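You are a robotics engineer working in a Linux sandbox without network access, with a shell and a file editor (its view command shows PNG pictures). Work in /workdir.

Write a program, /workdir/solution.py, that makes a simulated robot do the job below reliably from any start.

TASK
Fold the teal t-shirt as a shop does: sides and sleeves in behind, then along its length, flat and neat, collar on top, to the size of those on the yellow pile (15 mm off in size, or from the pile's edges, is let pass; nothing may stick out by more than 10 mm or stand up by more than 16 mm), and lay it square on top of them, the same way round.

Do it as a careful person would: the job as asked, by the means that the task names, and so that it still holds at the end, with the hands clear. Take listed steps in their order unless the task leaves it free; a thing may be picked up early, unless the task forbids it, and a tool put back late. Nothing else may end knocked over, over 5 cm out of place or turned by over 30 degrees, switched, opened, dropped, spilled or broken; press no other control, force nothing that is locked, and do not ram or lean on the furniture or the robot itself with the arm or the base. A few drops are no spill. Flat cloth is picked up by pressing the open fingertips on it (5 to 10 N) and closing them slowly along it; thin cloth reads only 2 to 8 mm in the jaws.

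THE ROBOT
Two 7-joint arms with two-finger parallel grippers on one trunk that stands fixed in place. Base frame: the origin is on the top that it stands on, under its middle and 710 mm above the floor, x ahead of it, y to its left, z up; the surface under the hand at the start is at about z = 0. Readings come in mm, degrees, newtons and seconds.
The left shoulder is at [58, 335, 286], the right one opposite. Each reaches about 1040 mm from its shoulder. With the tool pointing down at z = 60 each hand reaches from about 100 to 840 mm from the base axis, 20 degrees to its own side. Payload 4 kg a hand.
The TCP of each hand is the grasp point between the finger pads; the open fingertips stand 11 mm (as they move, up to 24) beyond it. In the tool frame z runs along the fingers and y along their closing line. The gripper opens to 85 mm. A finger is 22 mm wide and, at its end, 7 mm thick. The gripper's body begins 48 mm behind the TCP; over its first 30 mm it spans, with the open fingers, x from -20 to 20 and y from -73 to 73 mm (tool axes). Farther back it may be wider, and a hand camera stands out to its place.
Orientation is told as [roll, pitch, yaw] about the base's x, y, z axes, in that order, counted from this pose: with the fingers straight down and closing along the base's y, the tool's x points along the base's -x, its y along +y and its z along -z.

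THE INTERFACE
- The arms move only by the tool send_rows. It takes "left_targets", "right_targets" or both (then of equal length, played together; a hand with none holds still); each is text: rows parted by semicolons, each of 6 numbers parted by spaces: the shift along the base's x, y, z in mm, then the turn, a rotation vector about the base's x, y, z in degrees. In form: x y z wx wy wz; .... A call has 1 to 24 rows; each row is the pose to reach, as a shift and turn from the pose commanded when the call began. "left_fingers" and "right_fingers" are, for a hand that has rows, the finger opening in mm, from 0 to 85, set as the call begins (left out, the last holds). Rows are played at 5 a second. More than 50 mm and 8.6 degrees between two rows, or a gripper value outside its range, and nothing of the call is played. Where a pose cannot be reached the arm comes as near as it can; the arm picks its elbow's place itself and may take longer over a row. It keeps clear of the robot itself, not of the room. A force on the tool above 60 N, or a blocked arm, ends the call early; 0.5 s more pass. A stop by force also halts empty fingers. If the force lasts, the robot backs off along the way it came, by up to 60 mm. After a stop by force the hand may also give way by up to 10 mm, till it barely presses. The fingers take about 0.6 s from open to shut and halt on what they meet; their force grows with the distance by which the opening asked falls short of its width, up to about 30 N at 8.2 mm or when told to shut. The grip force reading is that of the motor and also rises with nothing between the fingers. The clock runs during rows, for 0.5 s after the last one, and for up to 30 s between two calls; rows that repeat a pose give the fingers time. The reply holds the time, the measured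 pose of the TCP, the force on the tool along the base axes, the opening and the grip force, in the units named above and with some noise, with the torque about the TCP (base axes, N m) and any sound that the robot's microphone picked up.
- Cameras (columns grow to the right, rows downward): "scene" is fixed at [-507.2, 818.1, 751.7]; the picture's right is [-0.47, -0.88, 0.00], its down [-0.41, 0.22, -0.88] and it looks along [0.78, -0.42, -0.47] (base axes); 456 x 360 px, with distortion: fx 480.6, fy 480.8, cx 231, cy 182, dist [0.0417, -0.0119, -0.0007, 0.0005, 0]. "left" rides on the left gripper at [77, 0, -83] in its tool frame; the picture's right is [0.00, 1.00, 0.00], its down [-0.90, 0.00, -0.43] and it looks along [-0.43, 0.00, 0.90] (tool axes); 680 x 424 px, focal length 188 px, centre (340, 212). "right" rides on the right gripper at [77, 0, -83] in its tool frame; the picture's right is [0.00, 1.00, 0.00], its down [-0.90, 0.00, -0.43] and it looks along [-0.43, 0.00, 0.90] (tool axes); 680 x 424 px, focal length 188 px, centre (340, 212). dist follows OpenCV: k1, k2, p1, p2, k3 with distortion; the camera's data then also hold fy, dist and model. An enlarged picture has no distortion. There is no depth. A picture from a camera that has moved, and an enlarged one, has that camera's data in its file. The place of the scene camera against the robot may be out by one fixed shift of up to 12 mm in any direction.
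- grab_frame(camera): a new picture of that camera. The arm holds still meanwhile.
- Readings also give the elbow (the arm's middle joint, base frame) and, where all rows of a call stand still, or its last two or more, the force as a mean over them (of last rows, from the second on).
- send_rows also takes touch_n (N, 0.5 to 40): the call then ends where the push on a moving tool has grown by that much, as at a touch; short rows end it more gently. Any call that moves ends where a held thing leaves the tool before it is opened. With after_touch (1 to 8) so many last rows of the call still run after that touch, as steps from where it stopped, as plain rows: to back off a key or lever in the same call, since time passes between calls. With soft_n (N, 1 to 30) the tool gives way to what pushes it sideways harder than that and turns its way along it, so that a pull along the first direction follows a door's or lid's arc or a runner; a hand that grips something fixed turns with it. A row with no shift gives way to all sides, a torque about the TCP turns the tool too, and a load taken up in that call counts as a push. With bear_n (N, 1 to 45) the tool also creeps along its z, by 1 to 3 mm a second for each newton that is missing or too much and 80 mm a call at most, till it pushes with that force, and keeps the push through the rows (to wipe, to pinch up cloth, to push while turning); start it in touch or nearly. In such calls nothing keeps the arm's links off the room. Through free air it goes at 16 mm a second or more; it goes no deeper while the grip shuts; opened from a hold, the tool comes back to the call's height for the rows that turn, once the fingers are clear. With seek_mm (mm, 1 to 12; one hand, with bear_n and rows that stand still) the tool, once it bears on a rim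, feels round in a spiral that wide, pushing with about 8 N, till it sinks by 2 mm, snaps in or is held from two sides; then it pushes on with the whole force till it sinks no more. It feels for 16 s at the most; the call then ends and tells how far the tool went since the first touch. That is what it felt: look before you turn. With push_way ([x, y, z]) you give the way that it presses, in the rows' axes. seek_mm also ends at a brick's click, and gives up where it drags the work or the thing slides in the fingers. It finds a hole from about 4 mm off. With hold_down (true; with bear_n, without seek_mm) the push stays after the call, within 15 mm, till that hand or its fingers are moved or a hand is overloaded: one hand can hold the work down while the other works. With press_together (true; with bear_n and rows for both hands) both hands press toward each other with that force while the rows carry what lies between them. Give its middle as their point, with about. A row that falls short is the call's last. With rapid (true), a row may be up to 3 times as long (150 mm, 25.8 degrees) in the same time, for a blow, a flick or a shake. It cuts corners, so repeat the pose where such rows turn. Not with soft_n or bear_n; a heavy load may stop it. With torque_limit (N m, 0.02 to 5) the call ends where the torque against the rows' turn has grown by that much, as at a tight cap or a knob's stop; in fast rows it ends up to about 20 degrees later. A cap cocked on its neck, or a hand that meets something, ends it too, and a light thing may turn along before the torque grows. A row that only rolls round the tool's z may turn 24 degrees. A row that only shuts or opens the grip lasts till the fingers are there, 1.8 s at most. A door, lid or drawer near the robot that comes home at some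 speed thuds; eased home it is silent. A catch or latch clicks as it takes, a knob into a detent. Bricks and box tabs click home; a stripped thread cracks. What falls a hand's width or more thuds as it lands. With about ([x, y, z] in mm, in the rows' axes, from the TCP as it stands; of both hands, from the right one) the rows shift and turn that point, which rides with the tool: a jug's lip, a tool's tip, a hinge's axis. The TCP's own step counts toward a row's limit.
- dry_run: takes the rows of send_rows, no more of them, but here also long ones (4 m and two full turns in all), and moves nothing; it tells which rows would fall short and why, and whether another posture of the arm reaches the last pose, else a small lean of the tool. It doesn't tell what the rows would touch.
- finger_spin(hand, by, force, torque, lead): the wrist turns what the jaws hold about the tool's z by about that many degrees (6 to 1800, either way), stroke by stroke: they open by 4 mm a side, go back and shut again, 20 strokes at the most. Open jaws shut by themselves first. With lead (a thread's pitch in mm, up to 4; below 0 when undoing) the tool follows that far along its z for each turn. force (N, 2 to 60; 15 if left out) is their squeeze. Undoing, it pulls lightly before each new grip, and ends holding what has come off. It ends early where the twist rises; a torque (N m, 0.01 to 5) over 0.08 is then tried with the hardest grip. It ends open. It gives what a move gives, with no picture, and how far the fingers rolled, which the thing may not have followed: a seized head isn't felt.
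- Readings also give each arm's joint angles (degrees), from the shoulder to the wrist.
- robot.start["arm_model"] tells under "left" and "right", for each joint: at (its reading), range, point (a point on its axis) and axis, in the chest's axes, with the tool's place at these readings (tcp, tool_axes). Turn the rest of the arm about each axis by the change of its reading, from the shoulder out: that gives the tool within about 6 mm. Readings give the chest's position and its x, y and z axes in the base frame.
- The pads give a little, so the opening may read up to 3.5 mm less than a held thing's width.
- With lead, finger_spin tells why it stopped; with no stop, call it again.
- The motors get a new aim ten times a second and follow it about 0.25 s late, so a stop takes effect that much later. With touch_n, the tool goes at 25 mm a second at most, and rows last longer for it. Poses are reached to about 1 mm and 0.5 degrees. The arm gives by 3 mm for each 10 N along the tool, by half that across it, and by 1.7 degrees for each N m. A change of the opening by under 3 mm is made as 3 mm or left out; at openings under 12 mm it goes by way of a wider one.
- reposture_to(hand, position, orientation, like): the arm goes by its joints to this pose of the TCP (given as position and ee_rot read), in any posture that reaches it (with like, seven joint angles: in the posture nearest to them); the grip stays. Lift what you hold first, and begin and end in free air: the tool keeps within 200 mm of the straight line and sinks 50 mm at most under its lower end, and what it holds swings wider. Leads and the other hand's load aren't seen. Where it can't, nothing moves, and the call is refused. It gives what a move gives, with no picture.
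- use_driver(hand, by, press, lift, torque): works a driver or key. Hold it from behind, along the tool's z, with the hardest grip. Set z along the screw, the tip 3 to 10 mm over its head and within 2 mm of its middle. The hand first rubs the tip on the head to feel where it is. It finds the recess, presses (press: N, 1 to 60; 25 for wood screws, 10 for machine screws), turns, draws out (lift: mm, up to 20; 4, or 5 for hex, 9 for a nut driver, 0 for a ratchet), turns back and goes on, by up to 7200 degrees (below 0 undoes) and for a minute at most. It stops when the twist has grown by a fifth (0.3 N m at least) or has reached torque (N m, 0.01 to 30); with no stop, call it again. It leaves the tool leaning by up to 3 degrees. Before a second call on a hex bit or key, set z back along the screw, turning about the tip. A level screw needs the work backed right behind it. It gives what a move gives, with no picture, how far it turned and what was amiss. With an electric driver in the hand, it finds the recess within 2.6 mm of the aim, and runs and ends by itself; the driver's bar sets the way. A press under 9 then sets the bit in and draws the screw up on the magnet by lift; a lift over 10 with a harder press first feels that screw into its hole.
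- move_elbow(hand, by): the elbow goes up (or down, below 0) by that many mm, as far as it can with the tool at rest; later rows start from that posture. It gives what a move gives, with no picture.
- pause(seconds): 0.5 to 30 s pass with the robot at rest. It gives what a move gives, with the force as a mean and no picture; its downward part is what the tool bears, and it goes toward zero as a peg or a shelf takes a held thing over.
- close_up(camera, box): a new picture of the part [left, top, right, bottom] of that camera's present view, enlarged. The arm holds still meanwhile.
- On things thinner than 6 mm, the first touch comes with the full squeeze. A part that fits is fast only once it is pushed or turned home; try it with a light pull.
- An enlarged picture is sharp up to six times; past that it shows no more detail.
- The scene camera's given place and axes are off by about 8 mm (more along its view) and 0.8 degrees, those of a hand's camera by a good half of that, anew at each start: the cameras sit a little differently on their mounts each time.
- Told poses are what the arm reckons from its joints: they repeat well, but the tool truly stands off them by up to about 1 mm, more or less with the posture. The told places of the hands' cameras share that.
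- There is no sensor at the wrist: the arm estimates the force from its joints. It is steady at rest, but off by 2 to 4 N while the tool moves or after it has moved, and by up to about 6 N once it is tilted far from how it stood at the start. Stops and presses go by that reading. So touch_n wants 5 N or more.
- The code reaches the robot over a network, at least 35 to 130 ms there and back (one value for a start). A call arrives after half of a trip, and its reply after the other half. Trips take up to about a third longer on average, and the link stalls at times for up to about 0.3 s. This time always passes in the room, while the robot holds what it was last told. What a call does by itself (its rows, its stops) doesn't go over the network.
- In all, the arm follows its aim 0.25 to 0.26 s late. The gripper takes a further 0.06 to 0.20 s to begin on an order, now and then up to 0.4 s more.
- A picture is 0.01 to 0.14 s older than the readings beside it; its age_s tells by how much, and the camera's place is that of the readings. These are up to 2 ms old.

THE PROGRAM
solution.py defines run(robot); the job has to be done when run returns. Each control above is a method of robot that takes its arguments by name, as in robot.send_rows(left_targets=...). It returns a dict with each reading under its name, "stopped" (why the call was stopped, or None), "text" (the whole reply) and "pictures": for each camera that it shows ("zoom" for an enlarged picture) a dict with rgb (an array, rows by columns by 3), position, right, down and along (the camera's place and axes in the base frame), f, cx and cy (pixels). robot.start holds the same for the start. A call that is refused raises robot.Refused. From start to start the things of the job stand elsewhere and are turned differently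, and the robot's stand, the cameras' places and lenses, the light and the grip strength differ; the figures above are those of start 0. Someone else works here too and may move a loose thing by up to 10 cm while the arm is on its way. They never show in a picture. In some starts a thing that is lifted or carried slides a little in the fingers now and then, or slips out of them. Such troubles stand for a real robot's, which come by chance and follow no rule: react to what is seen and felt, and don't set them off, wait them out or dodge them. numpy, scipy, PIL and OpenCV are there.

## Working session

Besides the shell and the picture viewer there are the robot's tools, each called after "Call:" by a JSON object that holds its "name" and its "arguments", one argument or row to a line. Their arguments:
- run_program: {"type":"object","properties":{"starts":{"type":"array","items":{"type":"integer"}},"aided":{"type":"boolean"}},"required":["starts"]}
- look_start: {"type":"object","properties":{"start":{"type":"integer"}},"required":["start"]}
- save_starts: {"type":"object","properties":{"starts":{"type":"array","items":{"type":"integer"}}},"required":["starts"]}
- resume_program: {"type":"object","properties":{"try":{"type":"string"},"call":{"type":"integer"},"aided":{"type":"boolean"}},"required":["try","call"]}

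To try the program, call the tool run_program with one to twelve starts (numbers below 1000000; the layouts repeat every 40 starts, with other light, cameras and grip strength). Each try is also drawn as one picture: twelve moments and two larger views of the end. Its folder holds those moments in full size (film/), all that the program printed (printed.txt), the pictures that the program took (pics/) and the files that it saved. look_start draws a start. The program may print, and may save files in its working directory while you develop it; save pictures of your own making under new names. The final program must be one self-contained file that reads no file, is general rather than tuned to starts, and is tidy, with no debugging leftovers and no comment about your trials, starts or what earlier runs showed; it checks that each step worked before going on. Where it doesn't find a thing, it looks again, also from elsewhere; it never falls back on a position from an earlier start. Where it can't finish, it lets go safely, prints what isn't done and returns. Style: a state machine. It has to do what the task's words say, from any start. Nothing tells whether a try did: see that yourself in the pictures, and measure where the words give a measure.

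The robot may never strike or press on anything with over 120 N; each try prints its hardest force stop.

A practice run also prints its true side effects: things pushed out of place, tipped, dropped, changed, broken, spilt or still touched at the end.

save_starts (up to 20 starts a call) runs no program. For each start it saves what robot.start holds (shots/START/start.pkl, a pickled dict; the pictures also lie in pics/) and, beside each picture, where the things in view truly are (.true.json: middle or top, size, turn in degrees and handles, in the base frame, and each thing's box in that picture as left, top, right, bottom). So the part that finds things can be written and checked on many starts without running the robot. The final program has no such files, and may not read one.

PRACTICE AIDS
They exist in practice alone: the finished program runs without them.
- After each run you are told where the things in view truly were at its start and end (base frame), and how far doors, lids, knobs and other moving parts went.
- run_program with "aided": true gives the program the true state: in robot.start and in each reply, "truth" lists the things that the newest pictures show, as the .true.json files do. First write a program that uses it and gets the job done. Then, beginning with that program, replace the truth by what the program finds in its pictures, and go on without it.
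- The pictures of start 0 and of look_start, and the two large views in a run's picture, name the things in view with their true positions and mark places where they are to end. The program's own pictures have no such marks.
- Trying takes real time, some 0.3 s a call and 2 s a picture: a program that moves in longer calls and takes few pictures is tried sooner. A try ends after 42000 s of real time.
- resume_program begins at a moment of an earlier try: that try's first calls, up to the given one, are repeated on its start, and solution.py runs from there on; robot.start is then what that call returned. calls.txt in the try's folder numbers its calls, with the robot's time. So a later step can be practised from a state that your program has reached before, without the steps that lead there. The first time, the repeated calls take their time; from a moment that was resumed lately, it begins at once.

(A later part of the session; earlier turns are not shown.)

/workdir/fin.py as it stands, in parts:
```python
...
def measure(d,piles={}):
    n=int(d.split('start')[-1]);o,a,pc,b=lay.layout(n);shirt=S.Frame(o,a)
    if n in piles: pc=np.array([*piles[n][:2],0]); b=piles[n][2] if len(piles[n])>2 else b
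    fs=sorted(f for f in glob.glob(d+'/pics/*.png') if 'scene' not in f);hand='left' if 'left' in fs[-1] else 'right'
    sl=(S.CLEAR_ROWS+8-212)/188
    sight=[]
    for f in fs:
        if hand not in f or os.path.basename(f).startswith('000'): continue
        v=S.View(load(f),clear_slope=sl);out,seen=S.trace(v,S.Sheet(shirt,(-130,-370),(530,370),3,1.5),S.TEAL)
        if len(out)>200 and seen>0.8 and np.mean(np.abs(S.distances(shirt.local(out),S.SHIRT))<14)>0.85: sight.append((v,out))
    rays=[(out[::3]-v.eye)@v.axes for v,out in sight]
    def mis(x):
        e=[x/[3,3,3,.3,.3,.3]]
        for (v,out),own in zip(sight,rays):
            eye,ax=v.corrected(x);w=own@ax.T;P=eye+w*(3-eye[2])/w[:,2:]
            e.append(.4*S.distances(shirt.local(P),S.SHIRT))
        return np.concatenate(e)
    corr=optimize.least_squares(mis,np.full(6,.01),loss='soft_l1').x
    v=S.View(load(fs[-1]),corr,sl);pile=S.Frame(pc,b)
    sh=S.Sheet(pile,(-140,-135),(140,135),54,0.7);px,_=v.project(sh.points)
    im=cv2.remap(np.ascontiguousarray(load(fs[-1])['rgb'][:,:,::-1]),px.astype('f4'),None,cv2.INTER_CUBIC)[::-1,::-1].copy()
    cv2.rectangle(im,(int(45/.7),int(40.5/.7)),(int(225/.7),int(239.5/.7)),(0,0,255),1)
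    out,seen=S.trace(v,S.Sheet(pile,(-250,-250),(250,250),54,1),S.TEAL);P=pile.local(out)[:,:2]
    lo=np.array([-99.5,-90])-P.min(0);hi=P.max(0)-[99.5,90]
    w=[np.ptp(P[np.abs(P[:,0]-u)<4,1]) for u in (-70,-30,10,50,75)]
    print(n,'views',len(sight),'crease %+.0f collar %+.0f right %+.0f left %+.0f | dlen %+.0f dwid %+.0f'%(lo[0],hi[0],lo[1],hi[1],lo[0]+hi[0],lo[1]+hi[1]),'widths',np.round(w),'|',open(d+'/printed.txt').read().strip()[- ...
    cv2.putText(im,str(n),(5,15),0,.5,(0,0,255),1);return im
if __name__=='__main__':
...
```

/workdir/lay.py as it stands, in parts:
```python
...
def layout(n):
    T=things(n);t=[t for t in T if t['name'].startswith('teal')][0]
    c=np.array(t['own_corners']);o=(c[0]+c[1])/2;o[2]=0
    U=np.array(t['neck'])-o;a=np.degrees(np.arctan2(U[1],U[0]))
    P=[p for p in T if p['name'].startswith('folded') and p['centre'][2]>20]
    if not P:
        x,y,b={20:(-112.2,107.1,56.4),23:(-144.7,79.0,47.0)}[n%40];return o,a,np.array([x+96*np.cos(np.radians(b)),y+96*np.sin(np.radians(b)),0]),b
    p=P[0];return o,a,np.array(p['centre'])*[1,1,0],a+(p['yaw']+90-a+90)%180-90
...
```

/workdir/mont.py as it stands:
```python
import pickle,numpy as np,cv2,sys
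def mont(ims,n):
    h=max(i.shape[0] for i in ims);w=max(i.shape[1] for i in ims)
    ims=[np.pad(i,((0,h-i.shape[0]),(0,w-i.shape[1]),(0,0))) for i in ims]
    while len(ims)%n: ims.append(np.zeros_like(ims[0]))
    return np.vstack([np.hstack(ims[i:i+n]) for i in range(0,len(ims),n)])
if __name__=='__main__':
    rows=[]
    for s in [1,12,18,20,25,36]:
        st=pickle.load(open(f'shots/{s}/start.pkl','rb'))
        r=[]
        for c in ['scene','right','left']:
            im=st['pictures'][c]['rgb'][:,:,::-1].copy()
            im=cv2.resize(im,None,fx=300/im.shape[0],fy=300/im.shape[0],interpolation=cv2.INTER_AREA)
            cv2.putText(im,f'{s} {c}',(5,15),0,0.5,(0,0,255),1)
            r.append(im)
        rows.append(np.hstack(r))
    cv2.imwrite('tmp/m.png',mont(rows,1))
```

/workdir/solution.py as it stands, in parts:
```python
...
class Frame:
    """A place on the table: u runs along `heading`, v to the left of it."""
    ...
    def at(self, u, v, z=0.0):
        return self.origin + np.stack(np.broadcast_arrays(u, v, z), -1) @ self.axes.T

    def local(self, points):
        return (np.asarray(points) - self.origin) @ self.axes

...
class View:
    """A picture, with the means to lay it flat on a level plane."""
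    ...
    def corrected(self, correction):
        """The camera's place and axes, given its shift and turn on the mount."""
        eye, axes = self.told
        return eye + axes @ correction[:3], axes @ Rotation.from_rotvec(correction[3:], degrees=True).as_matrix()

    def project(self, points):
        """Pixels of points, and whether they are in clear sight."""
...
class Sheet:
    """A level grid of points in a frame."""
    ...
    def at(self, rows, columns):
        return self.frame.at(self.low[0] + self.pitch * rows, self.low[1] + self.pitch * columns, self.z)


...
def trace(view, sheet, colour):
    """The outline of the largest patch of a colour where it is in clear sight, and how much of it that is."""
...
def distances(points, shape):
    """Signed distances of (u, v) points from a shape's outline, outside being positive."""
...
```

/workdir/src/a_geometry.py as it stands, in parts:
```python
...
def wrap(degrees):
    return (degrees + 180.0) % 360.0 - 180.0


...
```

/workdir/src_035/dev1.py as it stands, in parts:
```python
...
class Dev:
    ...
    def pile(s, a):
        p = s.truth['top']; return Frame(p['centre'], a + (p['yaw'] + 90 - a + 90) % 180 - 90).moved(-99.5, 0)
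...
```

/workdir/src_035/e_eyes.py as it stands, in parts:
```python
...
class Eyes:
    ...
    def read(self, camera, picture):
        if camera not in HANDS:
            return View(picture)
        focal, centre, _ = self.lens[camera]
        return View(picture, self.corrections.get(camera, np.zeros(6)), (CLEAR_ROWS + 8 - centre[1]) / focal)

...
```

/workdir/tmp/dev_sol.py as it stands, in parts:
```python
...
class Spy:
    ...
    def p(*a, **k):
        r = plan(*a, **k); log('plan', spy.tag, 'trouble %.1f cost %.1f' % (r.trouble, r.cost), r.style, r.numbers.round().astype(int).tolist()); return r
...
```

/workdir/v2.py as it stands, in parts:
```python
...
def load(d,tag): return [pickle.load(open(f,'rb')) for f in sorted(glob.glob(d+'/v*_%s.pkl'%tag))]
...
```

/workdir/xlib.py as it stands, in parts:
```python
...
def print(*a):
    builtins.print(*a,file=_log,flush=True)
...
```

View /workdir/tmp/m.png

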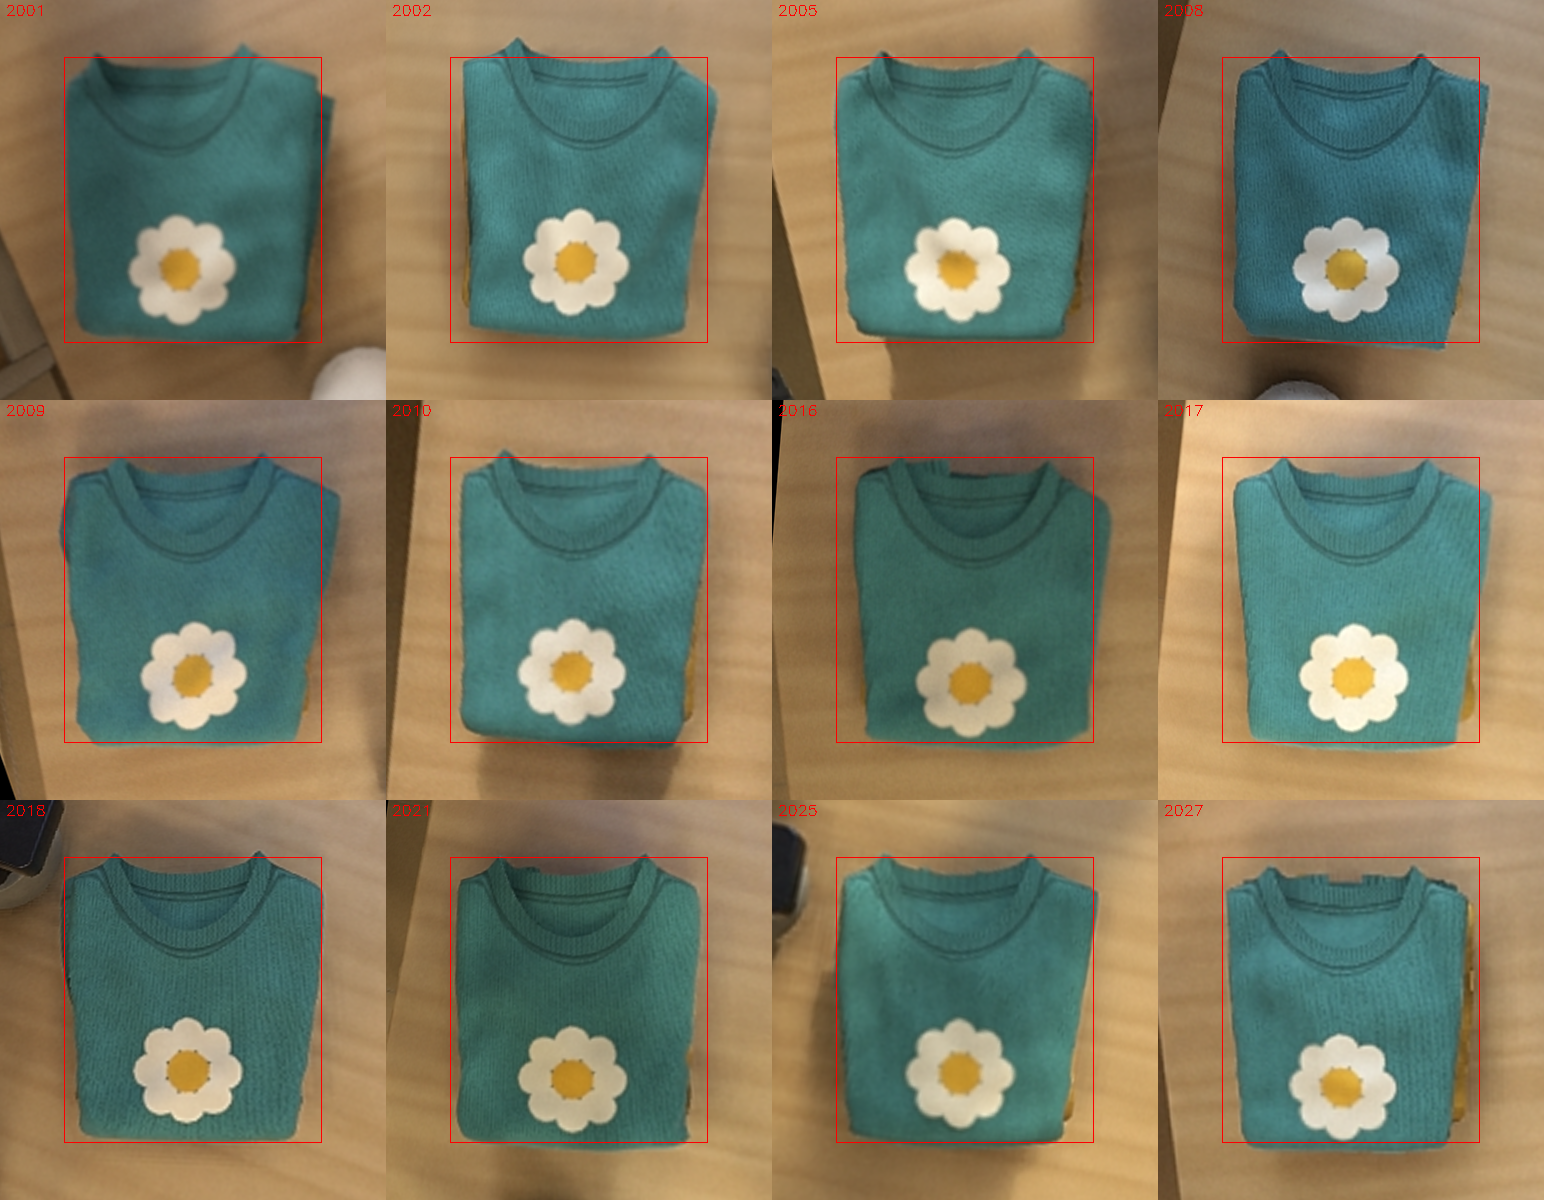

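```bash
cd /workdir; cat rep2.py; python rep2.py '035*' 2>&1 | tail -30; python fin.py '035*'
```

```text
import sys,glob,re,ast,numpy as np,cv2
from v2 import *
ims=[];strips=[]
for a in sys.argv[1:]:
  for d in sorted(glob.glob('runs/'+a),key=lambda s:(s[:8],int(s.split('start')[1]))):
    try: L=open(d+'/log.txt').read().split('\n')
    except OSError: continue
    n=d.split('start')[1];out=[];jaws=[];ed=[];side=0;pl=[0]*14
    for i,l in enumerate(L):
        if l.startswith('shut'): jaws.append('/'.join(re.search(r'op (\S+)',L[i+k])[1] for k in (1,2)))
        if l.startswith('  edge_line'): ed.append(ast.literal_eval(l[12:])[1])
        if 'packet [' in l: out.append(l[l.index('['):])
        if l.startswith('plan fold_onto') and len(jaws)<3 and "'left'" in l and "'right'" in l: pl=ast.literal_eval(l[l.rindex('['):])
        if l.startswith('SETBACK'): out.append(l[8:60])
        if l.startswith('  new_place') and 'None' not in l: out.append(l[12:])
    P=load(d,'check_packetz');S=load(d,'measure_pile');Z=load(d,'check_shirtz')
    if S: o,h=S[0]['shirt'];side=int(np.sign(np.cross([np.cos(np.radians(h)),np.sin(np.radians(h)),0],S[0]['pile'][0]-o)[2]))
    print(n,'jaws',*jaws,'| w',np.round(np.array(ed[-1])-ed[-2]).astype(int) if ed else '','2nd',side,*out,'| pitch',pl[1],pl[7],'roll',pl[5],pl[11],'| top',P and P[-1]['truth'] and teal(P[-1])['top_z'])
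    for r in P[-1:]:
        o,h=r['pile'];res=1.0;im=rect(fix(r),o,h,-35,225,-125,125,res,54);cv2.rectangle(im,(35,30),(215,229),(0,0,255),1)
        cv2.putText(im,n+(' top %.0f'%teal(r)['top_z'] if r['truth'] else ''),(5,15),0,.45,(0,0,255),1);ims.append(im)
    if S and Z:
        o,h=S[-1]['shirt'];im=rect(fix(Z[-1]),o,h,-30,420,-125,125,1.2,9);cv2.putText(im,n,(5,15),0,.45,(0,0,255),1);strips.append(im)
cv2.imwrite('tmp/m.png',mont(ims,6));cv2.imwrite('tmp/s.png',mont(strips,6))
1123 jaws 4.0/3.6 4.4/3.6 7.2/8.5 | w [154 155] 2nd 1 [-1, 3, 0, -1] | pitch 0 44 roll 3 -5 | top 70.0
1126 jaws 4.0/3.7 3.7/3.7 7.1/6.8 | w [147 154] 2nd 1 [-2, 3, 7, 3] | pitch -3 31 roll -1 8 | top 66.0
1127 jaws 4.2/4.2 3.0/3.0 6.8/6.5 | w [148 156] 2nd 1 [0, -1, -1, -1] | pitch -1 27 roll -1 -1 | top 72.0
1132 jaws 4.4/4.0 3.6/4.0 8.4/7.2 | w [147 153] 2nd 1 [0, -3, 5, 7] | pitch -16 9 roll -1 -3 | top 69.0
1135 jaws 4.4/3.7 3.7/4.1 7.5/7.1 | w [144 155] 2nd 1 [-3, 0, 3, -4] | pitch -3 23 roll -6 12 | top 70.0
1139 jaws 4.2/3.4 4.2/3.4 7.6/7.6 | w [152 152] 2nd 1 [-2, -2, 4, -3] | pitch 16 -9 roll 0 -23 | top 66.0
1140 jaws 3.5/3.5 3.5/3.5 8.0/8.0 | w [149 157] 2nd 1 [0, 5, 0, -5] | pitch -1 24 roll 0 1 | top 70.0
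1143 jaws 3.6/4.0 4.3/3.6 8.3/7.9 | w [151 154] 2nd 1 [-3, 8, 2, -2] | pitch 2 28 roll 2 -15 | top 68.0
1149 jaws 4.0/3.6 4.0/3.6 7.2/6.8 | w [152 151] 2nd 1 [1, 3, 0, -11] | pitch 15 -11 roll 1 -2 | top 65.0
1151 jaws 4.0/3.6 4.0/3.6 7.2/7.2 | w [153 153] 2nd 1 [0, 10, 8, -11] | pitch -6 22 roll -12 8 | top 70.0
1153 jaws 3.7/3.1 4.1/4.1 8.5/8.5 | w [148 151] 2nd 1 [0, 1, 4, -5] | pitch -4 29 roll -3 7 | top 67.0
1180 jaws 3.5/4.5 3.5/4.0 6.4/7.7 | w [152 160] 2nd 1 [-2, -1, 2, 1] | pitch -4 19 roll 23 0 | top 68.0
1123 views 0 crease -2 collar -4 right +2 left -8 | dlen -7 dwid -6 widths [150. 159. 166. 174. 161.] |  lies folded on the yellow pile.
1126 views 0 crease -1 collar +6 right +11 left -6 | dlen +5 dwid +5 widths [154. 162. 172. 182. 185.] |  lies folded on the yellow pile.
1127 views 0 crease -1 collar +4 right +6 left -4 | dlen +2 dwid +2 widths [156. 161. 171. 181. 181.] |  lies folded on the yellow pile.
1132 views 0 crease +2 collar +4 right -7 left +10 | dlen +5 dwid +3 widths [151. 160. 172. 179. 181.] |  lies folded on the yellow pile.
1135 views 2 crease +5 collar +5 right +1 left +1 | dlen +10 dwid +2 widths [160. 166. 175. 180. 178.] |  lies folded on the yellow pile.
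1139 views 2 crease -0 collar +6 right +1 left -5 | dlen +5 dwid -4 widths [155. 157. 166. 176. 175.] |  lies folded on the yellow pile.
1140 views 2 crease -4 collar +4 right +7 left -4 | dlen +1 dwid +3 widths [155. 159. 169. 178. 182.] |  lies folded on the yellow pile.
1143 views 2 crease -0 collar +4 right +7 left +2 | dlen +3 dwid +9 widths [157. 167. 176. 186. 182.] |  lies folded on the yellow pile.
1149 views 2 crease +3 collar -2 right +8 left -13 | dlen +1 dwid -5 widths [154. 159. 166. 172. 171.] |  lies folded on the yellow pile.
1151 views 2 crease -4 collar +12 right +10 left -9 | dlen +8 dwid +1 widths [152. 164. 169. 178. 170.] |  lies folded on the yellow pile.
1153 views 0 crease +3 collar +4 right +12 left -13 | dlen +6 dwid -1 widths [158. 165. 171. 177. 176.] |  lies folded on the yellow pile.
1180 views 2 crease -5 collar +8 right -1 left +2 | dlen +3 dwid +1 widths [161. 167. 174. 179. 181.] |  lies folded on the yellow pile.
```

View /workdir/runs/036_start2016/film.png

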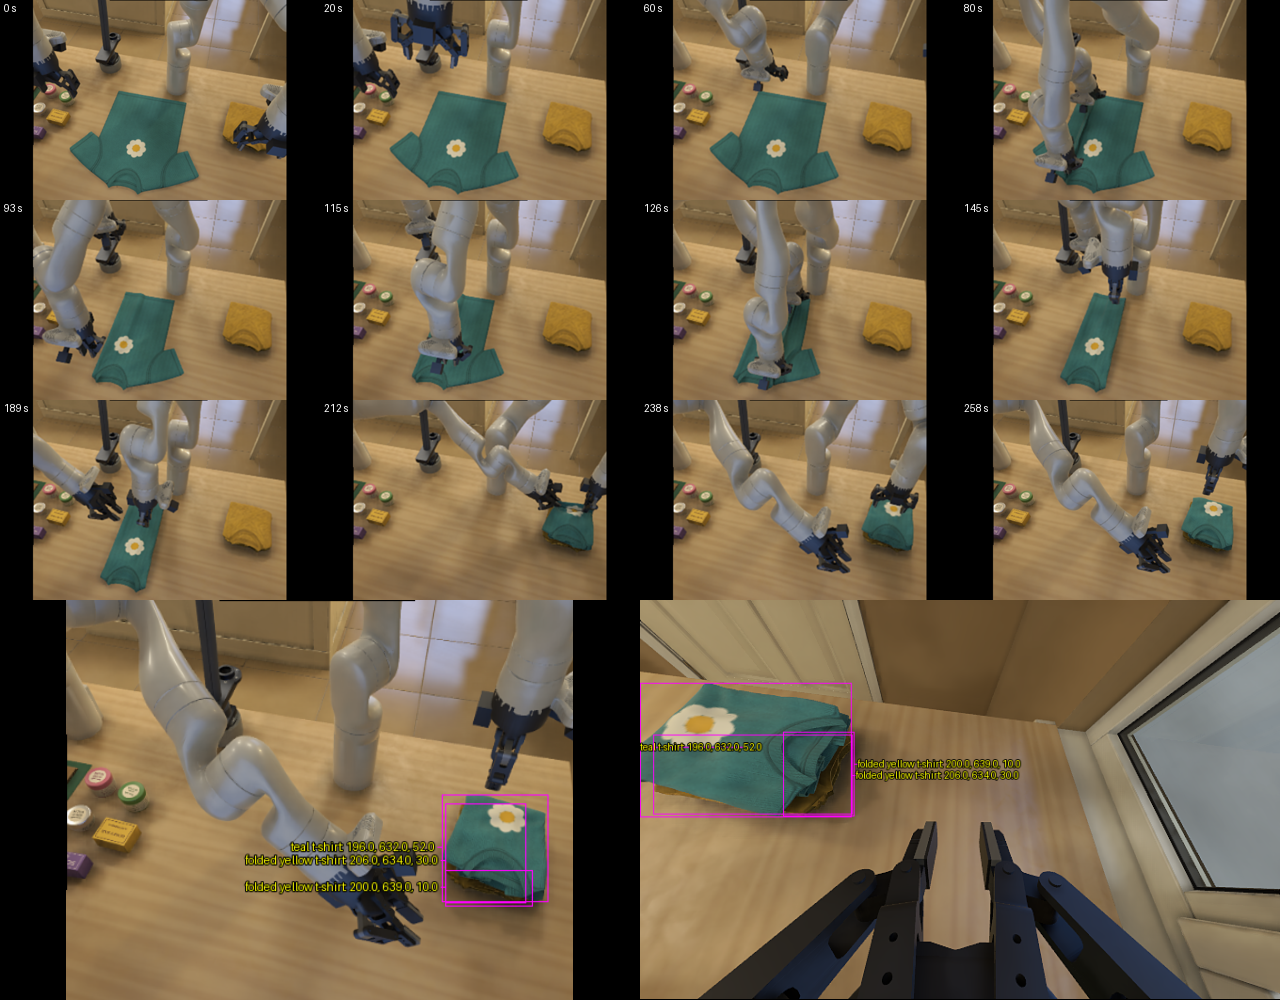

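```bash
cd /workdir; cat v2.py; python - <<'EOF'
from v2 import *
import glob
for d in sorted(glob.glob('runs/035*'))[:3]:
    P=load(d,'check_packetz')
    for t in P[-1]['truth']:
        if 'shirt' in t['name']: print(d[-4:],t)
EOF
cat an5.py; cat ev.py | head -60
```

```text
import sys,glob,pickle,cv2,numpy as np
from mont import mont
from vw import rect
from scipy.spatial.transform import Rotation
def fix(r):
    p=dict(r['pic']);A=np.array([p[n] for n in('right','down','along')]).T;c=r['corr']
    p['position']=np.array(p['position'])+A@c[:3];A=A@Rotation.from_rotvec(c[3:],degrees=True).as_matrix()
    p['right'],p['down'],p['along']=A.T;return p
def load(d,tag): return [pickle.load(open(f,'rb')) for f in sorted(glob.glob(d+'/v*_%s.pkl'%tag))]
def teal(r): return [t for t in r['truth'] or [] if t['name'].startswith('teal')][0]
if __name__=='__main__':
  ims=[];res=.85
  for a in sys.argv[2:]:
    for d in sorted(glob.glob('runs/'+a)):
        name=d.split('/')[1].replace('_start',':')
        for f in sorted(glob.glob(d+'/v*z.pkl')):
            tag=f.split('/')[-1][4:-5];r=pickle.load(open(f,'rb'))
            if r['hand']=='scene':
                im=r['pic']['rgb'][:,:,::-1];s=330/max(im.shape[:2]);im=cv2.resize(im,None,fx=s,fy=s,interpolation=cv2.INTER_AREA)
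            else:
                if tag==globals().get('last') and d==lastd: last=None;continue
                last,lastd=tag,d;t=teal(r)
                if tag in('end','check_packet'):
                    o,h=r['pile'];im=rect(fix(r),o,h,-40,240,-135,135,res,52);cv2.rectangle(im,(int(45/res),int(44/res)),(int(225/res),int(243/res)),(0,0,255),1)
                else:
                    dd=np.array(t['neck'])-t['centre'];h=np.degrees(np.arctan2(dd[1],dd[0]));im=rect(fix(r),t['centre'],h,-140,140,-135,135,res,15);cv2.rectangle(im,(int(45/res),int(40/res)),(int(225/res),int(240/res)),(0,0,255),1)
                tag+=' top %.0f'%t['top_z']
            im=np.ascontiguousarray(im);cv2.putText(im,name+' '+tag,(5,15),0,.45,(0,0,255),1);ims.append(im)
  cv2.imwrite('tmp/m.png',mont(ims,int(sys.argv[1])))
1123 {'name': 'teal t-shirt', 'centre': [222.0, 642.0, 52.0], 'corners': [[143.0, 566.0, 58.0], [304.0, 547.0, 45.0], [314.0, 724.0, 38.0], [134.0, 717.0, 47.0]], 'top_z': 70.0, 'own_corners': [[319.0, 675.0, 51.0], [313.0, 626.0, 54.0], [279.0, 673.0, 50.0], [248.0, 588.0, 53.0]], 'lies_open': 0.28, 'neck': [316.0, 652.0, 53.0]}
1123 {'name': 'folded yellow t-shirt', 'centre': [232.0, 642.0, 30.0], 'size': [180.0, 199.0, 20.0], 'yaw': -87.0, 'tilt': 0, 'foot_top_z': [20.0, 41.0]}
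1126 {'name': 'teal t-shirt', 'centre': [226.0, 526.0, 51.0], 'corners': [[162.0, 432.0, 50.0], [337.0, 461.0, 48.0], [280.0, 634.0, 43.0], [119.0, 572.0, 64.0]], 'top_z': 66.0, 'own_corners': [[302.0, 597.0, 48.0], [318.0, 539.0, 49.0], [280.0, 571.0, 48.0], [271.0, 492.0, 54.0]], 'lies_open': 0.28, 'neck': [312.0, 565.0, 50.0]}
1126 {'name': 'folded yellow t-shirt', 'centre': [233.0, 524.0, 30.0], 'size': [180.0, 199.0, 20.0], 'yaw': -70.0, 'tilt': 0, 'foot_top_z': [20.0, 41.0]}
1126 {'name': 'folded yellow t-shirt', 'centre': [224.0, 530.0, 10.0], 'size': [180.0, 199.0, 20.0], 'yaw': -72.0, 'tilt': 0, 'foot_top_z': [-2.0, 22.0]}
1127 {'name': 'teal t-shirt', 'centre': [264.0, 513.0, 52.0], 'corners': [[177.0, 445.0, 44.0], [357.0, 436.0, 41.0], [348.0, 606.0, 33.0], [180.0, 590.0, 62.0]], 'top_z': 72.0, 'own_corners': [[363.0, 558.0, 52.0], [362.0, 497.0, 51.0], [313.0, 516.0, 45.0], [281.0, 475.0, 53.0]], 'lies_open': 0.27, 'neck': [355.0, 514.0, 51.0]}
1127 {'name': 'folded yellow t-shirt', 'centre': [271.0, 513.0, 30.0], 'size': [180.0, 199.0, 20.0], 'yaw': -88.0, 'tilt': 0, 'foot_top_z': [20.0, 41.0]}
1127 {'name': 'folded yellow t-shirt', 'centre': [265.0, 517.0, 10.0], 'size': [180.0, 199.0, 20.0], 'yaw': -91.0, 'tilt': 0, 'foot_top_z': [-2.0, 22.0]}
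import sys,glob,re,ast,pickle
from v2 import load,teal
exec(open('solution.py').read())
rows=[]
for a in sys.argv[1:]:
  for d in sorted(glob.glob('runs/'+a),key=lambda s:(s[:8],int(s.split('start')[1]))):
    Z=load(d,'check_shirtz');P=load(d,'check_packetz');M=load(d,'measure_pile')
    if len(Z)<2 or not P or not P[0]['truth']: continue
    L=open(d+'/log.txt').read().split('\n');f2=Frame(*M[0]['shirt']);pf=Frame(*P[0]['pile'])
    def pts(r,f): t=teal(r);return f.local(np.array([*t['own_corners'],t['neck'],t['centre']]))
    A,B=pts(Z[-1],f2),pts(P[0],pf)
    i=[i for i,l in enumerate(L) if l.startswith('plan fold_onto') and "'left'" in l and "'right'" in l]
    j=max(k for k,l in enumerate(L) if l=='STATE fold_onto_pile');c=[L[k] for k in i if k>j];c=[l for l in c[:4] if float(l.split()[3])<.5][:1] or [min(c[:4],key=lambda l:float(l.split()[5]))]
    x=ast.literal_eval(c[0][c[0].rindex('['):]);way=[L[k] for k in i if k>j].index(c[0]);st=ast.literal_eval(c[0][c[0].index('{'):c[0].index('}')+1])
    k=[k for k,l in enumerate(L) if l.startswith('shut')][-1];op=lambda k:[float(re.search(r'op (\S+)',L[k+m])[1]) for m in (1,2)]
    order=[0,1] if st['left'][0]==-1 else [1,0];X=np.array(x[:12]).reshape(2,6)[order]
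    D=B-A;r=dict(name=d[5:].replace('_start',':'),neck=D[4,1],hem=D[:2,1].mean(),hl=D[0,1],hr=D[1,1],x=X,way=way,jaw=np.array(op(k))[order],turn=wrap(pf.heading-f2.heading),A=A,B=B,swing=x[12:])
    rows.append(r)
    print(r['name'].ljust(8),'neck %3.0f hem %3.0f %3.0f'%(r['neck'],r['hl'],r['hr']),'| hem u %3.0f %3.0f neck u %3.0f'%(*B[:2,0],B[4,0]),'| A hem u %3.0f %3.0f v %3.0f %3.0f neck %2.0f'%(*A[:2,0],*A[:2,1],A[4,1]),'| w%d p %3d %3d r1 %3d %3d r2 %3d %3d r3 %3d %3d'%(way,*X[:,1],*X[:,3],*X[:,4],*X[:,5]),'turn %3.0f'%r['turn'])
pickle.dump(rows,open('tmp/rows5.pkl','wb'))
print()
for r in rows:
    d='runs/'+r['name'].replace(':','_start');H=[h for h in load(d,'fold_onto_pile') if h['truth'] and any(t['name'].startswith('teal') and t['top_z']>100 for t in h['truth'])]
    if not H: print(r['name'],'-');continue
    pf=Frame(*H[-1]['pile']);t=teal(H[-1]);C=pf.local(np.array([*t['own_corners'],t['neck']]));D=C-r['A'][:5]
    print(r['name'].ljust(8),'hang: neck v %3.0f z %3.0f u %3.0f| hem v %3.0f %3.0f z %3.0f %3.0f | sleeves z %3.0f %3.0f || end neck %3.0f hem %3.0f %3.0f'%(D[4,1],C[4,2],C[4,0],*D[:2,1],*C[:2,2],*C[2:4,2],r['neck'],r['hl'],r['hr']))
import sys,glob,cv2,numpy as np
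from v2 import *
from hm4 import heights
# ev.py ncols stereo(0/1) globs : end views
ims=[]
for a in sys.argv[3:]:
  for d in sorted(glob.glob('runs/'+a),key=lambda s:(s[:8],int(s.split('start')[1]))):
    rs=load(d,'endz')
    if not rs: continue
    r=rs[0];o,h=r['pile'];im=rect(fix(r),o,h,-40,240,-135,135,1.1,55);cv2.rectangle(im,(int(45/1.1),int(44.5/1.1)),(int(225/1.1),int(243.5/1.1)),(0,0,255),1)
    top=teal(r)['top_z'] if r['truth'] else 0
    cv2.putText(im,d[5:].replace('_start',':')+' top %.0f'%top,(5,15),0,.45,(0,0,255),1);ims.append(im)
    if int(sys.argv[2]) and len(rs)>2:
        Z,ok,Q=heights(rs,o,h,np.arange(40,88.,1.5));z=Z[ok];print(d,'top',top,'pct',np.percentile(z,[5,25,50,75,95,99.5]))
        im=cv2.applyColorMap(np.clip((Z-45)*7,0,255).astype('u1'),cv2.COLORMAP_JET);im[~ok]=0;im=cv2.resize(im,None,fx=2/1.1,fy=2/1.1,interpolation=cv2.INTER_NEAREST)
        cv2.rectangle(im,(int(45/1.1),int(44.5/1.1)),(int(225/1.1),int(243.5/1.1)),(255,255,255),1);ims.append(im)
cv2.imwrite('tmp/m.png',mont(ims,int(sys.argv[1])))
```

```bash
cd /workdir; cat > pilev.py <<'EOF'
import sys,glob,json,cv2,numpy as np,os
from scipy import optimize
import solution as S
from mont import mont
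import lay
from fin import load
ims=[]
for d in sorted(glob.glob('runs/036*')):
    n=int(d.split('start')[-1]);o,a,pc,b=lay.layout(n);shirt=S.Frame(o,a);pile=S.Frame(pc,b)
    fs=sorted(f for f in glob.glob(d+'/pics/*.png') if 'scene' not in f);hand='left' if 'left' in fs[-1] else 'right'
    sl=(S.CLEAR_ROWS+8-212)/188;sight=[];best=None
    for f in fs:
        if hand not in f or os.path.basename(f).startswith('000'): continue
        v=S.View(load(f),clear_slope=sl);out,seen=S.trace(v,S.Sheet(shirt,(-130,-370),(530,370),3,1.5),S.TEAL)
        if len(out)>200 and seen>0.8 and np.mean(np.abs(S.distances(shirt.local(out),S.SHIRT))<14)>0.85: sight.append((v,out))
        out,seen=S.trace(v,S.Sheet(pile,(-200,-200),(200,200),30,1.5),S.YELLOW)
        dist=np.linalg.norm(v.eye-pile.at(0,0,40))+np.linalg.norm(v.eye[:2]-pc[:2])
        if len(out)>100 and seen>.8 and (best is None or dist<best[0]): best=dist,f
    rays=[(out[::3]-v.eye)@v.axes for v,out in sight]
    def mis(x):
        e=[x/[3,3,3,.3,.3,.3]]
        for (v,out),own in zip(sight,rays):
            eye,ax=v.corrected(x);w=own@ax.T;P=eye+w*(3-eye[2])/w[:,2:]
            e.append(.4*S.distances(shirt.local(P),S.SHIRT))
        return np.concatenate(e)
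    corr=optimize.least_squares(mis,np.full(6,.01),loss='soft_l1').x
    if not best: continue
    v=S.View(load(best[1]),corr,sl)
    sh=S.Sheet(pile,(-140,-135),(140,135),33,0.7);px,_=v.project(sh.points)
    im=cv2.remap(np.ascontiguousarray(load(best[1])['rgb'][:,:,::-1]),px.astype('f4'),None,cv2.INTER_CUBIC)[::-1,::-1].copy()
    cv2.rectangle(im,(int(45/.7),int(40.5/.7)),(int(225/.7),int(239.5/.7)),(0,0,255),1)
    cv2.putText(im,'%d eye %s'%(n,pile.local(v.eye).round().astype(int)),(5,15),0,.5,(0,0,255),1);ims.append(im)
cv2.imwrite('tmp/m.png',mont(ims[:8],4))
EOF
python pilev.py; ls src_035 src; grep -l "180" shots/0/pics/*.true.json; python -c "
import json
for t in json.load(open('shots/0/pics/000_scene.true.json'))['things']: print(t)
print(json.load(open('shots/0/pics/000_scene.true.json')).keys())"
```

```text
src:
a_geometry.py
b_arms.py
c_plan.py
d_rig.py
dev1.py
dev2.py
dev3.py
dev4.py
dev5.py
dev6.py
dev7.py
devbase.py
e_eyes.py
e_see.py
f_folds.py
g_job.py

src_035:
a_geometry.py
b_arms.py
c_plan.py
d_rig.py
dev1.py
dev2.py
dev3.py
dev4.py
dev5.py
dev6.py
dev7.py
devbase.py
e_eyes.py
e_see.py
f_folds.py
g_job.py
shots/0/pics/000_left.true.json
shots/0/pics/000_right.true.json
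shots/0/pics/000_scene.true.json
{'name': 'teal t-shirt', 'centre': [417.0, 241.0, 2.0], 'corners': [[242.0, 56.0, 3.0], [557.0, 32.0, 3.0], [475.0, 485.0, 3.0], [188.0, 353.0, 2.0]], 'top_z': 9.0, 'own_corners': [[188.0, 353.0, 2.0], [242.0, 56.0, 3.0], [557.0, 32.0, 3.0], [475.0, 485.0, 3.0]], 'lies_open': 1.0, 'neck': [594.0, 273.0, 2.0], 'box': [163, 196, 353, 302]}
{'name': 'yellow shampoo bar box', 'centre': [330.0, -93.0, 15.0], 'size': [68.0, 50.0, 30.0], 'yaw': -93.0, 'tilt': 0, 'foot_top_z': [0.0, 30.0], 'box': [357, 204, 389, 227]}
{'name': 'folded yellow t-shirt', 'centre': [234.0, 628.0, 30.0], 'size': [180.0, 199.0, 20.0], 'yaw': -100.0, 'tilt': 0, 'foot_top_z': [20.0, 41.0], 'box': [94, 289, 190, 365]}
{'name': 'purple scalp oil box', 'centre': [410.0, -160.0, 17.0], 'size': [90.0, 34.0, 34.0], 'yaw': -88.0, 'tilt': 0, 'foot_top_z': [0.0, 34.0], 'box': [356, 185, 387, 207]}
{'name': 'folded yellow t-shirt', 'centre': [227.0, 633.0, 10.0], 'size': [180.0, 199.0, 20.0], 'yaw': -102.0, 'tilt': 0, 'foot_top_z': [-2.0, 22.0], 'box': [94, 323, 186, 365]}
{'name': 'green curl butter jar', 'centre': [240.0, -100.0, 21.0], 'size': [52.0, 52.0, 42.0], 'yaw': -97.0, 'tilt': 0, 'foot_top_z': [0.0, 42.0], 'box': [389, 216, 411, 239]}
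{'name': 'silver edge balm tin', 'centre': [310.0, -185.0, 14.0], 'size': [50.0, 50.0, 28.0], 'yaw': -81.0, 'tilt': 0, 'foot_top_z': [0.0, 28.0], 'box': [393, 202, 412, 218]}
{'name': 'pink hair mask jar', 'centre': [220.0, -185.0, 21.0], 'size': [52.0, 52.0, 42.0], 'yaw': -86.0, 'tilt': 0, 'foot_top_z': [0.0, 42.0], 'box': [417, 211, 440, 234]}
dict_keys(['time_s', 'things'])
```

View /workdir/tmp/m.png

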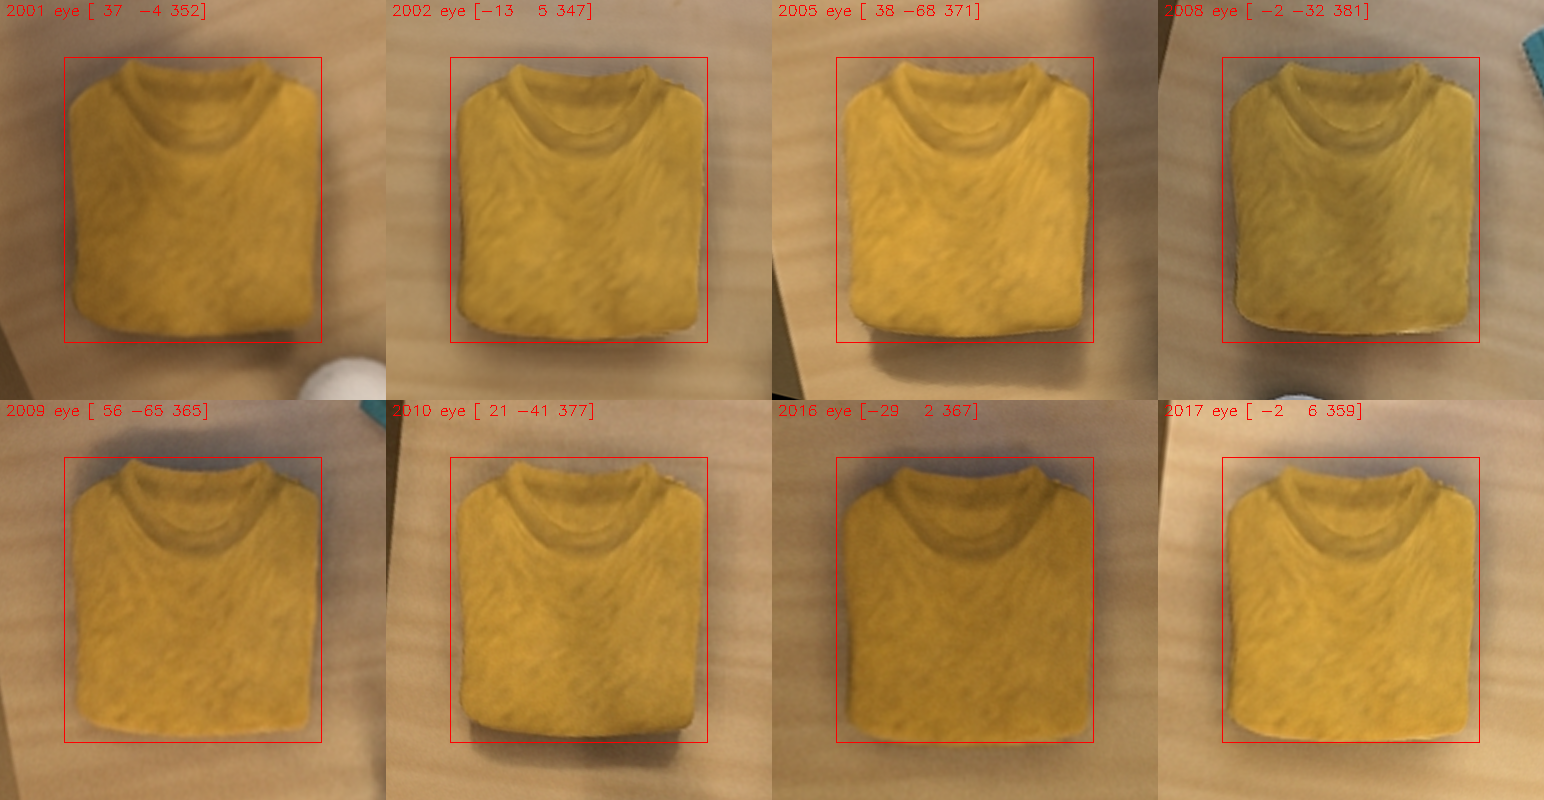

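```bash
cd /workdir; python - <<'EOF'
import re
s=open('fin.py').read()
s=s.replace("    cv2.putText(im,str(n)","""    def side(sg,u): q=P[np.abs(P[:,0]-u)<4,1]; return q.max() if sg>0 else q.min()
    c=P[(P[:,0]<-80)&(np.abs(P[:,1])<55)];ang=-np.degrees(np.polyfit(c[:,1],c[:,0],1)[0])
    (cx,cy),(w1,w2),th=cv2.minAreaRect(P.astype('f4'));th=(th+45)%90-45
    ROWS.append([n,len(sight),lo[0],hi[0],lo[1],hi[1],side(-1,-70),side(1,-70),side(-1,60),side(1,60),ang,th])
    cv2.putText(im,str(n)""").replace("def load","ROWS=[]\ndef load")
s+="""    R=np.array([r for r in ROWS if r[1]]);np.set_printoptions(suppress=True,linewidth=160,precision=1)
    print('n views crease collar right left | R,L at crease | R,L at shoulder | crease angle, rect angle');print(R);print(R.mean(0)[2:]);print(R.std(0)[2:])
"""
open('fin.py','w').write(s)
EOF
python fin.py '035*' '036*' | tail -24
```

```text
2025 views 2 crease +1 collar -0 right +2 left -3 | dlen +0 dwid -1 widths [151. 160. 170. 173. 174.] | ile, within 3 mm of its outline.
2027 views 2 crease +6 collar -8 right -10 left -5 | dlen -3 dwid -15 widths [146. 154. 161. 164. 162.] | le, within 15 mm of its outline.
n views crease collar right left | R,L at crease | R,L at shoulder | crease angle, rect angle
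[[1135.     2.     5.5    4.5    1.     1.   -85.    75.   -91.    91.     3.6    5.4]
 [1139.     2.    -0.5    5.5    1.    -5.   -73.    82.   -91.    85.    -1.7   -2.5]
 [1140.     2.    -3.5    4.5    7.    -4.   -73.    82.   -96.    85.    -0.4   -2.9]
 [1143.     2.    -0.5    3.5    7.     2.   -81.    76.   -97.    90.    -0.4   -1.1]
 [1149.     2.     2.5   -1.5    8.   -13.   -79.    75.   -98.    75.     0.1   -0.7]
 [1151.     2.    -4.5   12.5   10.    -9.   -71.    81.  -100.    78.    -7.1   -6.9]
 [1180.     2.    -5.5    8.5   -1.     2.   -74.    87.   -89.    92.     0.8    1.1]
 [2001.     2.    -0.5    6.5    6.    -2.   -77.    80.   -96.    88.    -2.9    0. ]
 [2002.     2.    -2.5   11.5    5.   -10.   -73.    75.   -95.    78.    -2.9   -3.4]
 [2005.     2.    -2.5    3.5    1.    -1.   -74.    80.   -90.    89.    -1.1    0. ]
 [2008.     2.     4.5    4.5    6.    -9.   -73.    81.   -94.    79.    -4.1   -3.8]
 [2009.     2.     1.5    1.5   12.     1.   -76.    79.  -101.    90.     0.2    0. ]
 [2010.     2.     3.5    2.5   -1.    -9.   -72.    80.   -89.    81.    -4.3   -2.2]
 [2016.     2.     2.5   -1.5   10.   -14.   -84.    67.  -100.    75.    -1.6   -2.3]
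 [2017.     2.     4.5   -1.5    8.   -10.   -77.    70.   -97.    80.    -2.3   -1.1]
 [2018.     2.    -2.5    2.5    0.     0.   -74.    78.   -90.    90.    -0.5    0. ]
 [2021.     2.     3.5    0.5   -6.    -7.   -74.    82.   -84.    82.    -3.4    0. ]
 [2025.     2.     0.5   -0.5    2.    -3.   -70.    81.   -91.    84.    -0.5   -3.8]
 [2027.     2.     5.5   -8.5  -10.    -5.   -70.    76.   -80.    85.    -0.6    0. ]]
[  0.6   3.1   3.5  -5.  -75.3  78.3 -93.1  84.1  -1.5  -1.3]
[3.4 4.8 5.5 5.  4.2 4.5 5.4 5.4 2.2 2.5]
```

```bash
cd /workdir; python - <<'EOF'
from v2 import *
import glob,solution as S
R=[]
for d in sorted(glob.glob('runs/03[2-5]*')):
    H=load(d,'fold_onto_pile');M=load(d,'measure_pile')
    if not H or not M or not M[-1]['truth']: continue
    P=[t for t in M[-1]['truth'] if t['name'].startswith('folded') and t['centre'][2]>20]
    if not P: continue
    pf=S.Frame(*H[-1]['pile']);p=P[0];b=pf.heading+(p['yaw']+90-pf.heading+90)%180-90
    e=S.Frame(p['centre'],b).local(pf.at(96,0))
    E=load(d,'check_packetz');q=[t for t in (E[-1]['truth'] if E else []) if t['name'].startswith('folded') and t['centre'][2]>20]
    mv=S.Frame(p['centre'],b).local(q[0]['centre'])[:2].round().tolist()+[q[0]['yaw']-p['yaw']] if q else None
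    print(d,e[:2].round(1),round(S.wrap(pf.heading-b),1),mv);R.append([*e[:2],S.wrap(pf.heading-b)])
print(np.mean(R,0),np.std(R,0))
EOF
```

```text
runs/034_start1080 [-2.7 -2.1] -0.2 [0.0, 0.0, 0.0]
runs/034_start1086 [-2.7 -0.8] -0.0 [0.0, 0.0, 0.0]
runs/034_start1091 [-2.6 -3. ] 0.0 [0.0, 0.0, 0.0]
runs/034_start1092 [-3.1 -1.6] 0.2 [1.0, -0.0, 0.0]
runs/034_start1095 [-2.  0.] -1.0 [0.0, 0.0, 0.0]
runs/034_start1099 [-0.3  1.2] -0.8 [0.0, 0.0, 0.0]
runs/034_start1100 [-1.2 -1.8] -0.7 [0.0, 0.0, 0.0]
runs/034_start1103 [-1.7  0.4] -0.4 [0.0, 0.0, 0.0]
runs/034_start1104 [-1.7 -0.3] -1.6 [0.0, 0.0, 0.0]
runs/034_start1111 [-3.6 -1. ] -1.0 [0.0, 0.0, 0.0]
runs/034_start1113 [-2.5  0.6] -1.2 [0.0, 0.0, 0.0]
runs/034_start1117 [-3.6  0.3] -1.0 [0.0, 1.0, 0.0]
runs/035_start1123 [-2.6 -1.7] -0.8 [0.0, 0.0, 1.0]
runs/035_start1126 [-2.4  0.8] -0.6 [1.0, -0.0, 0.0]
runs/035_start1127 [-0.2  0.7] -0.8 [0.0, 0.0, 0.0]
runs/035_start1132 [-1.3  0.1] -0.4 [0.0, 0.0, 0.0]
runs/035_start1135 [-0.3  0.3] -0.2 [0.0, 0.0, 0.0]
runs/035_start1139 [ 0.2 -0.1] -1.3 [0.0, 0.0, 0.0]
runs/035_start1140 [-1.   0.1] -0.8 [0.0, 0.0, 0.0]
runs/035_start1143 [ 0.6 -1.3] -0.7 [0.0, 0.0, 0.0]
runs/035_start1149 [-1.7 -2.6] -0.9 [0.0, 0.0, 0.0]
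runs/035_start1151 [-1.8 -0.3] -1.7 [0.0, 0.0, 0.0]
runs/035_start1153 [-0.9 -0.7] -1.2 [0.0, 0.0, 0.0]
runs/035_start1180 [0.2 1.3] -0.9 [0.0, 0.0, 0.0]
[-1.63191255 -0.47294303 -0.74426078] [1.19286297 1.16818427 0.47507863]
```

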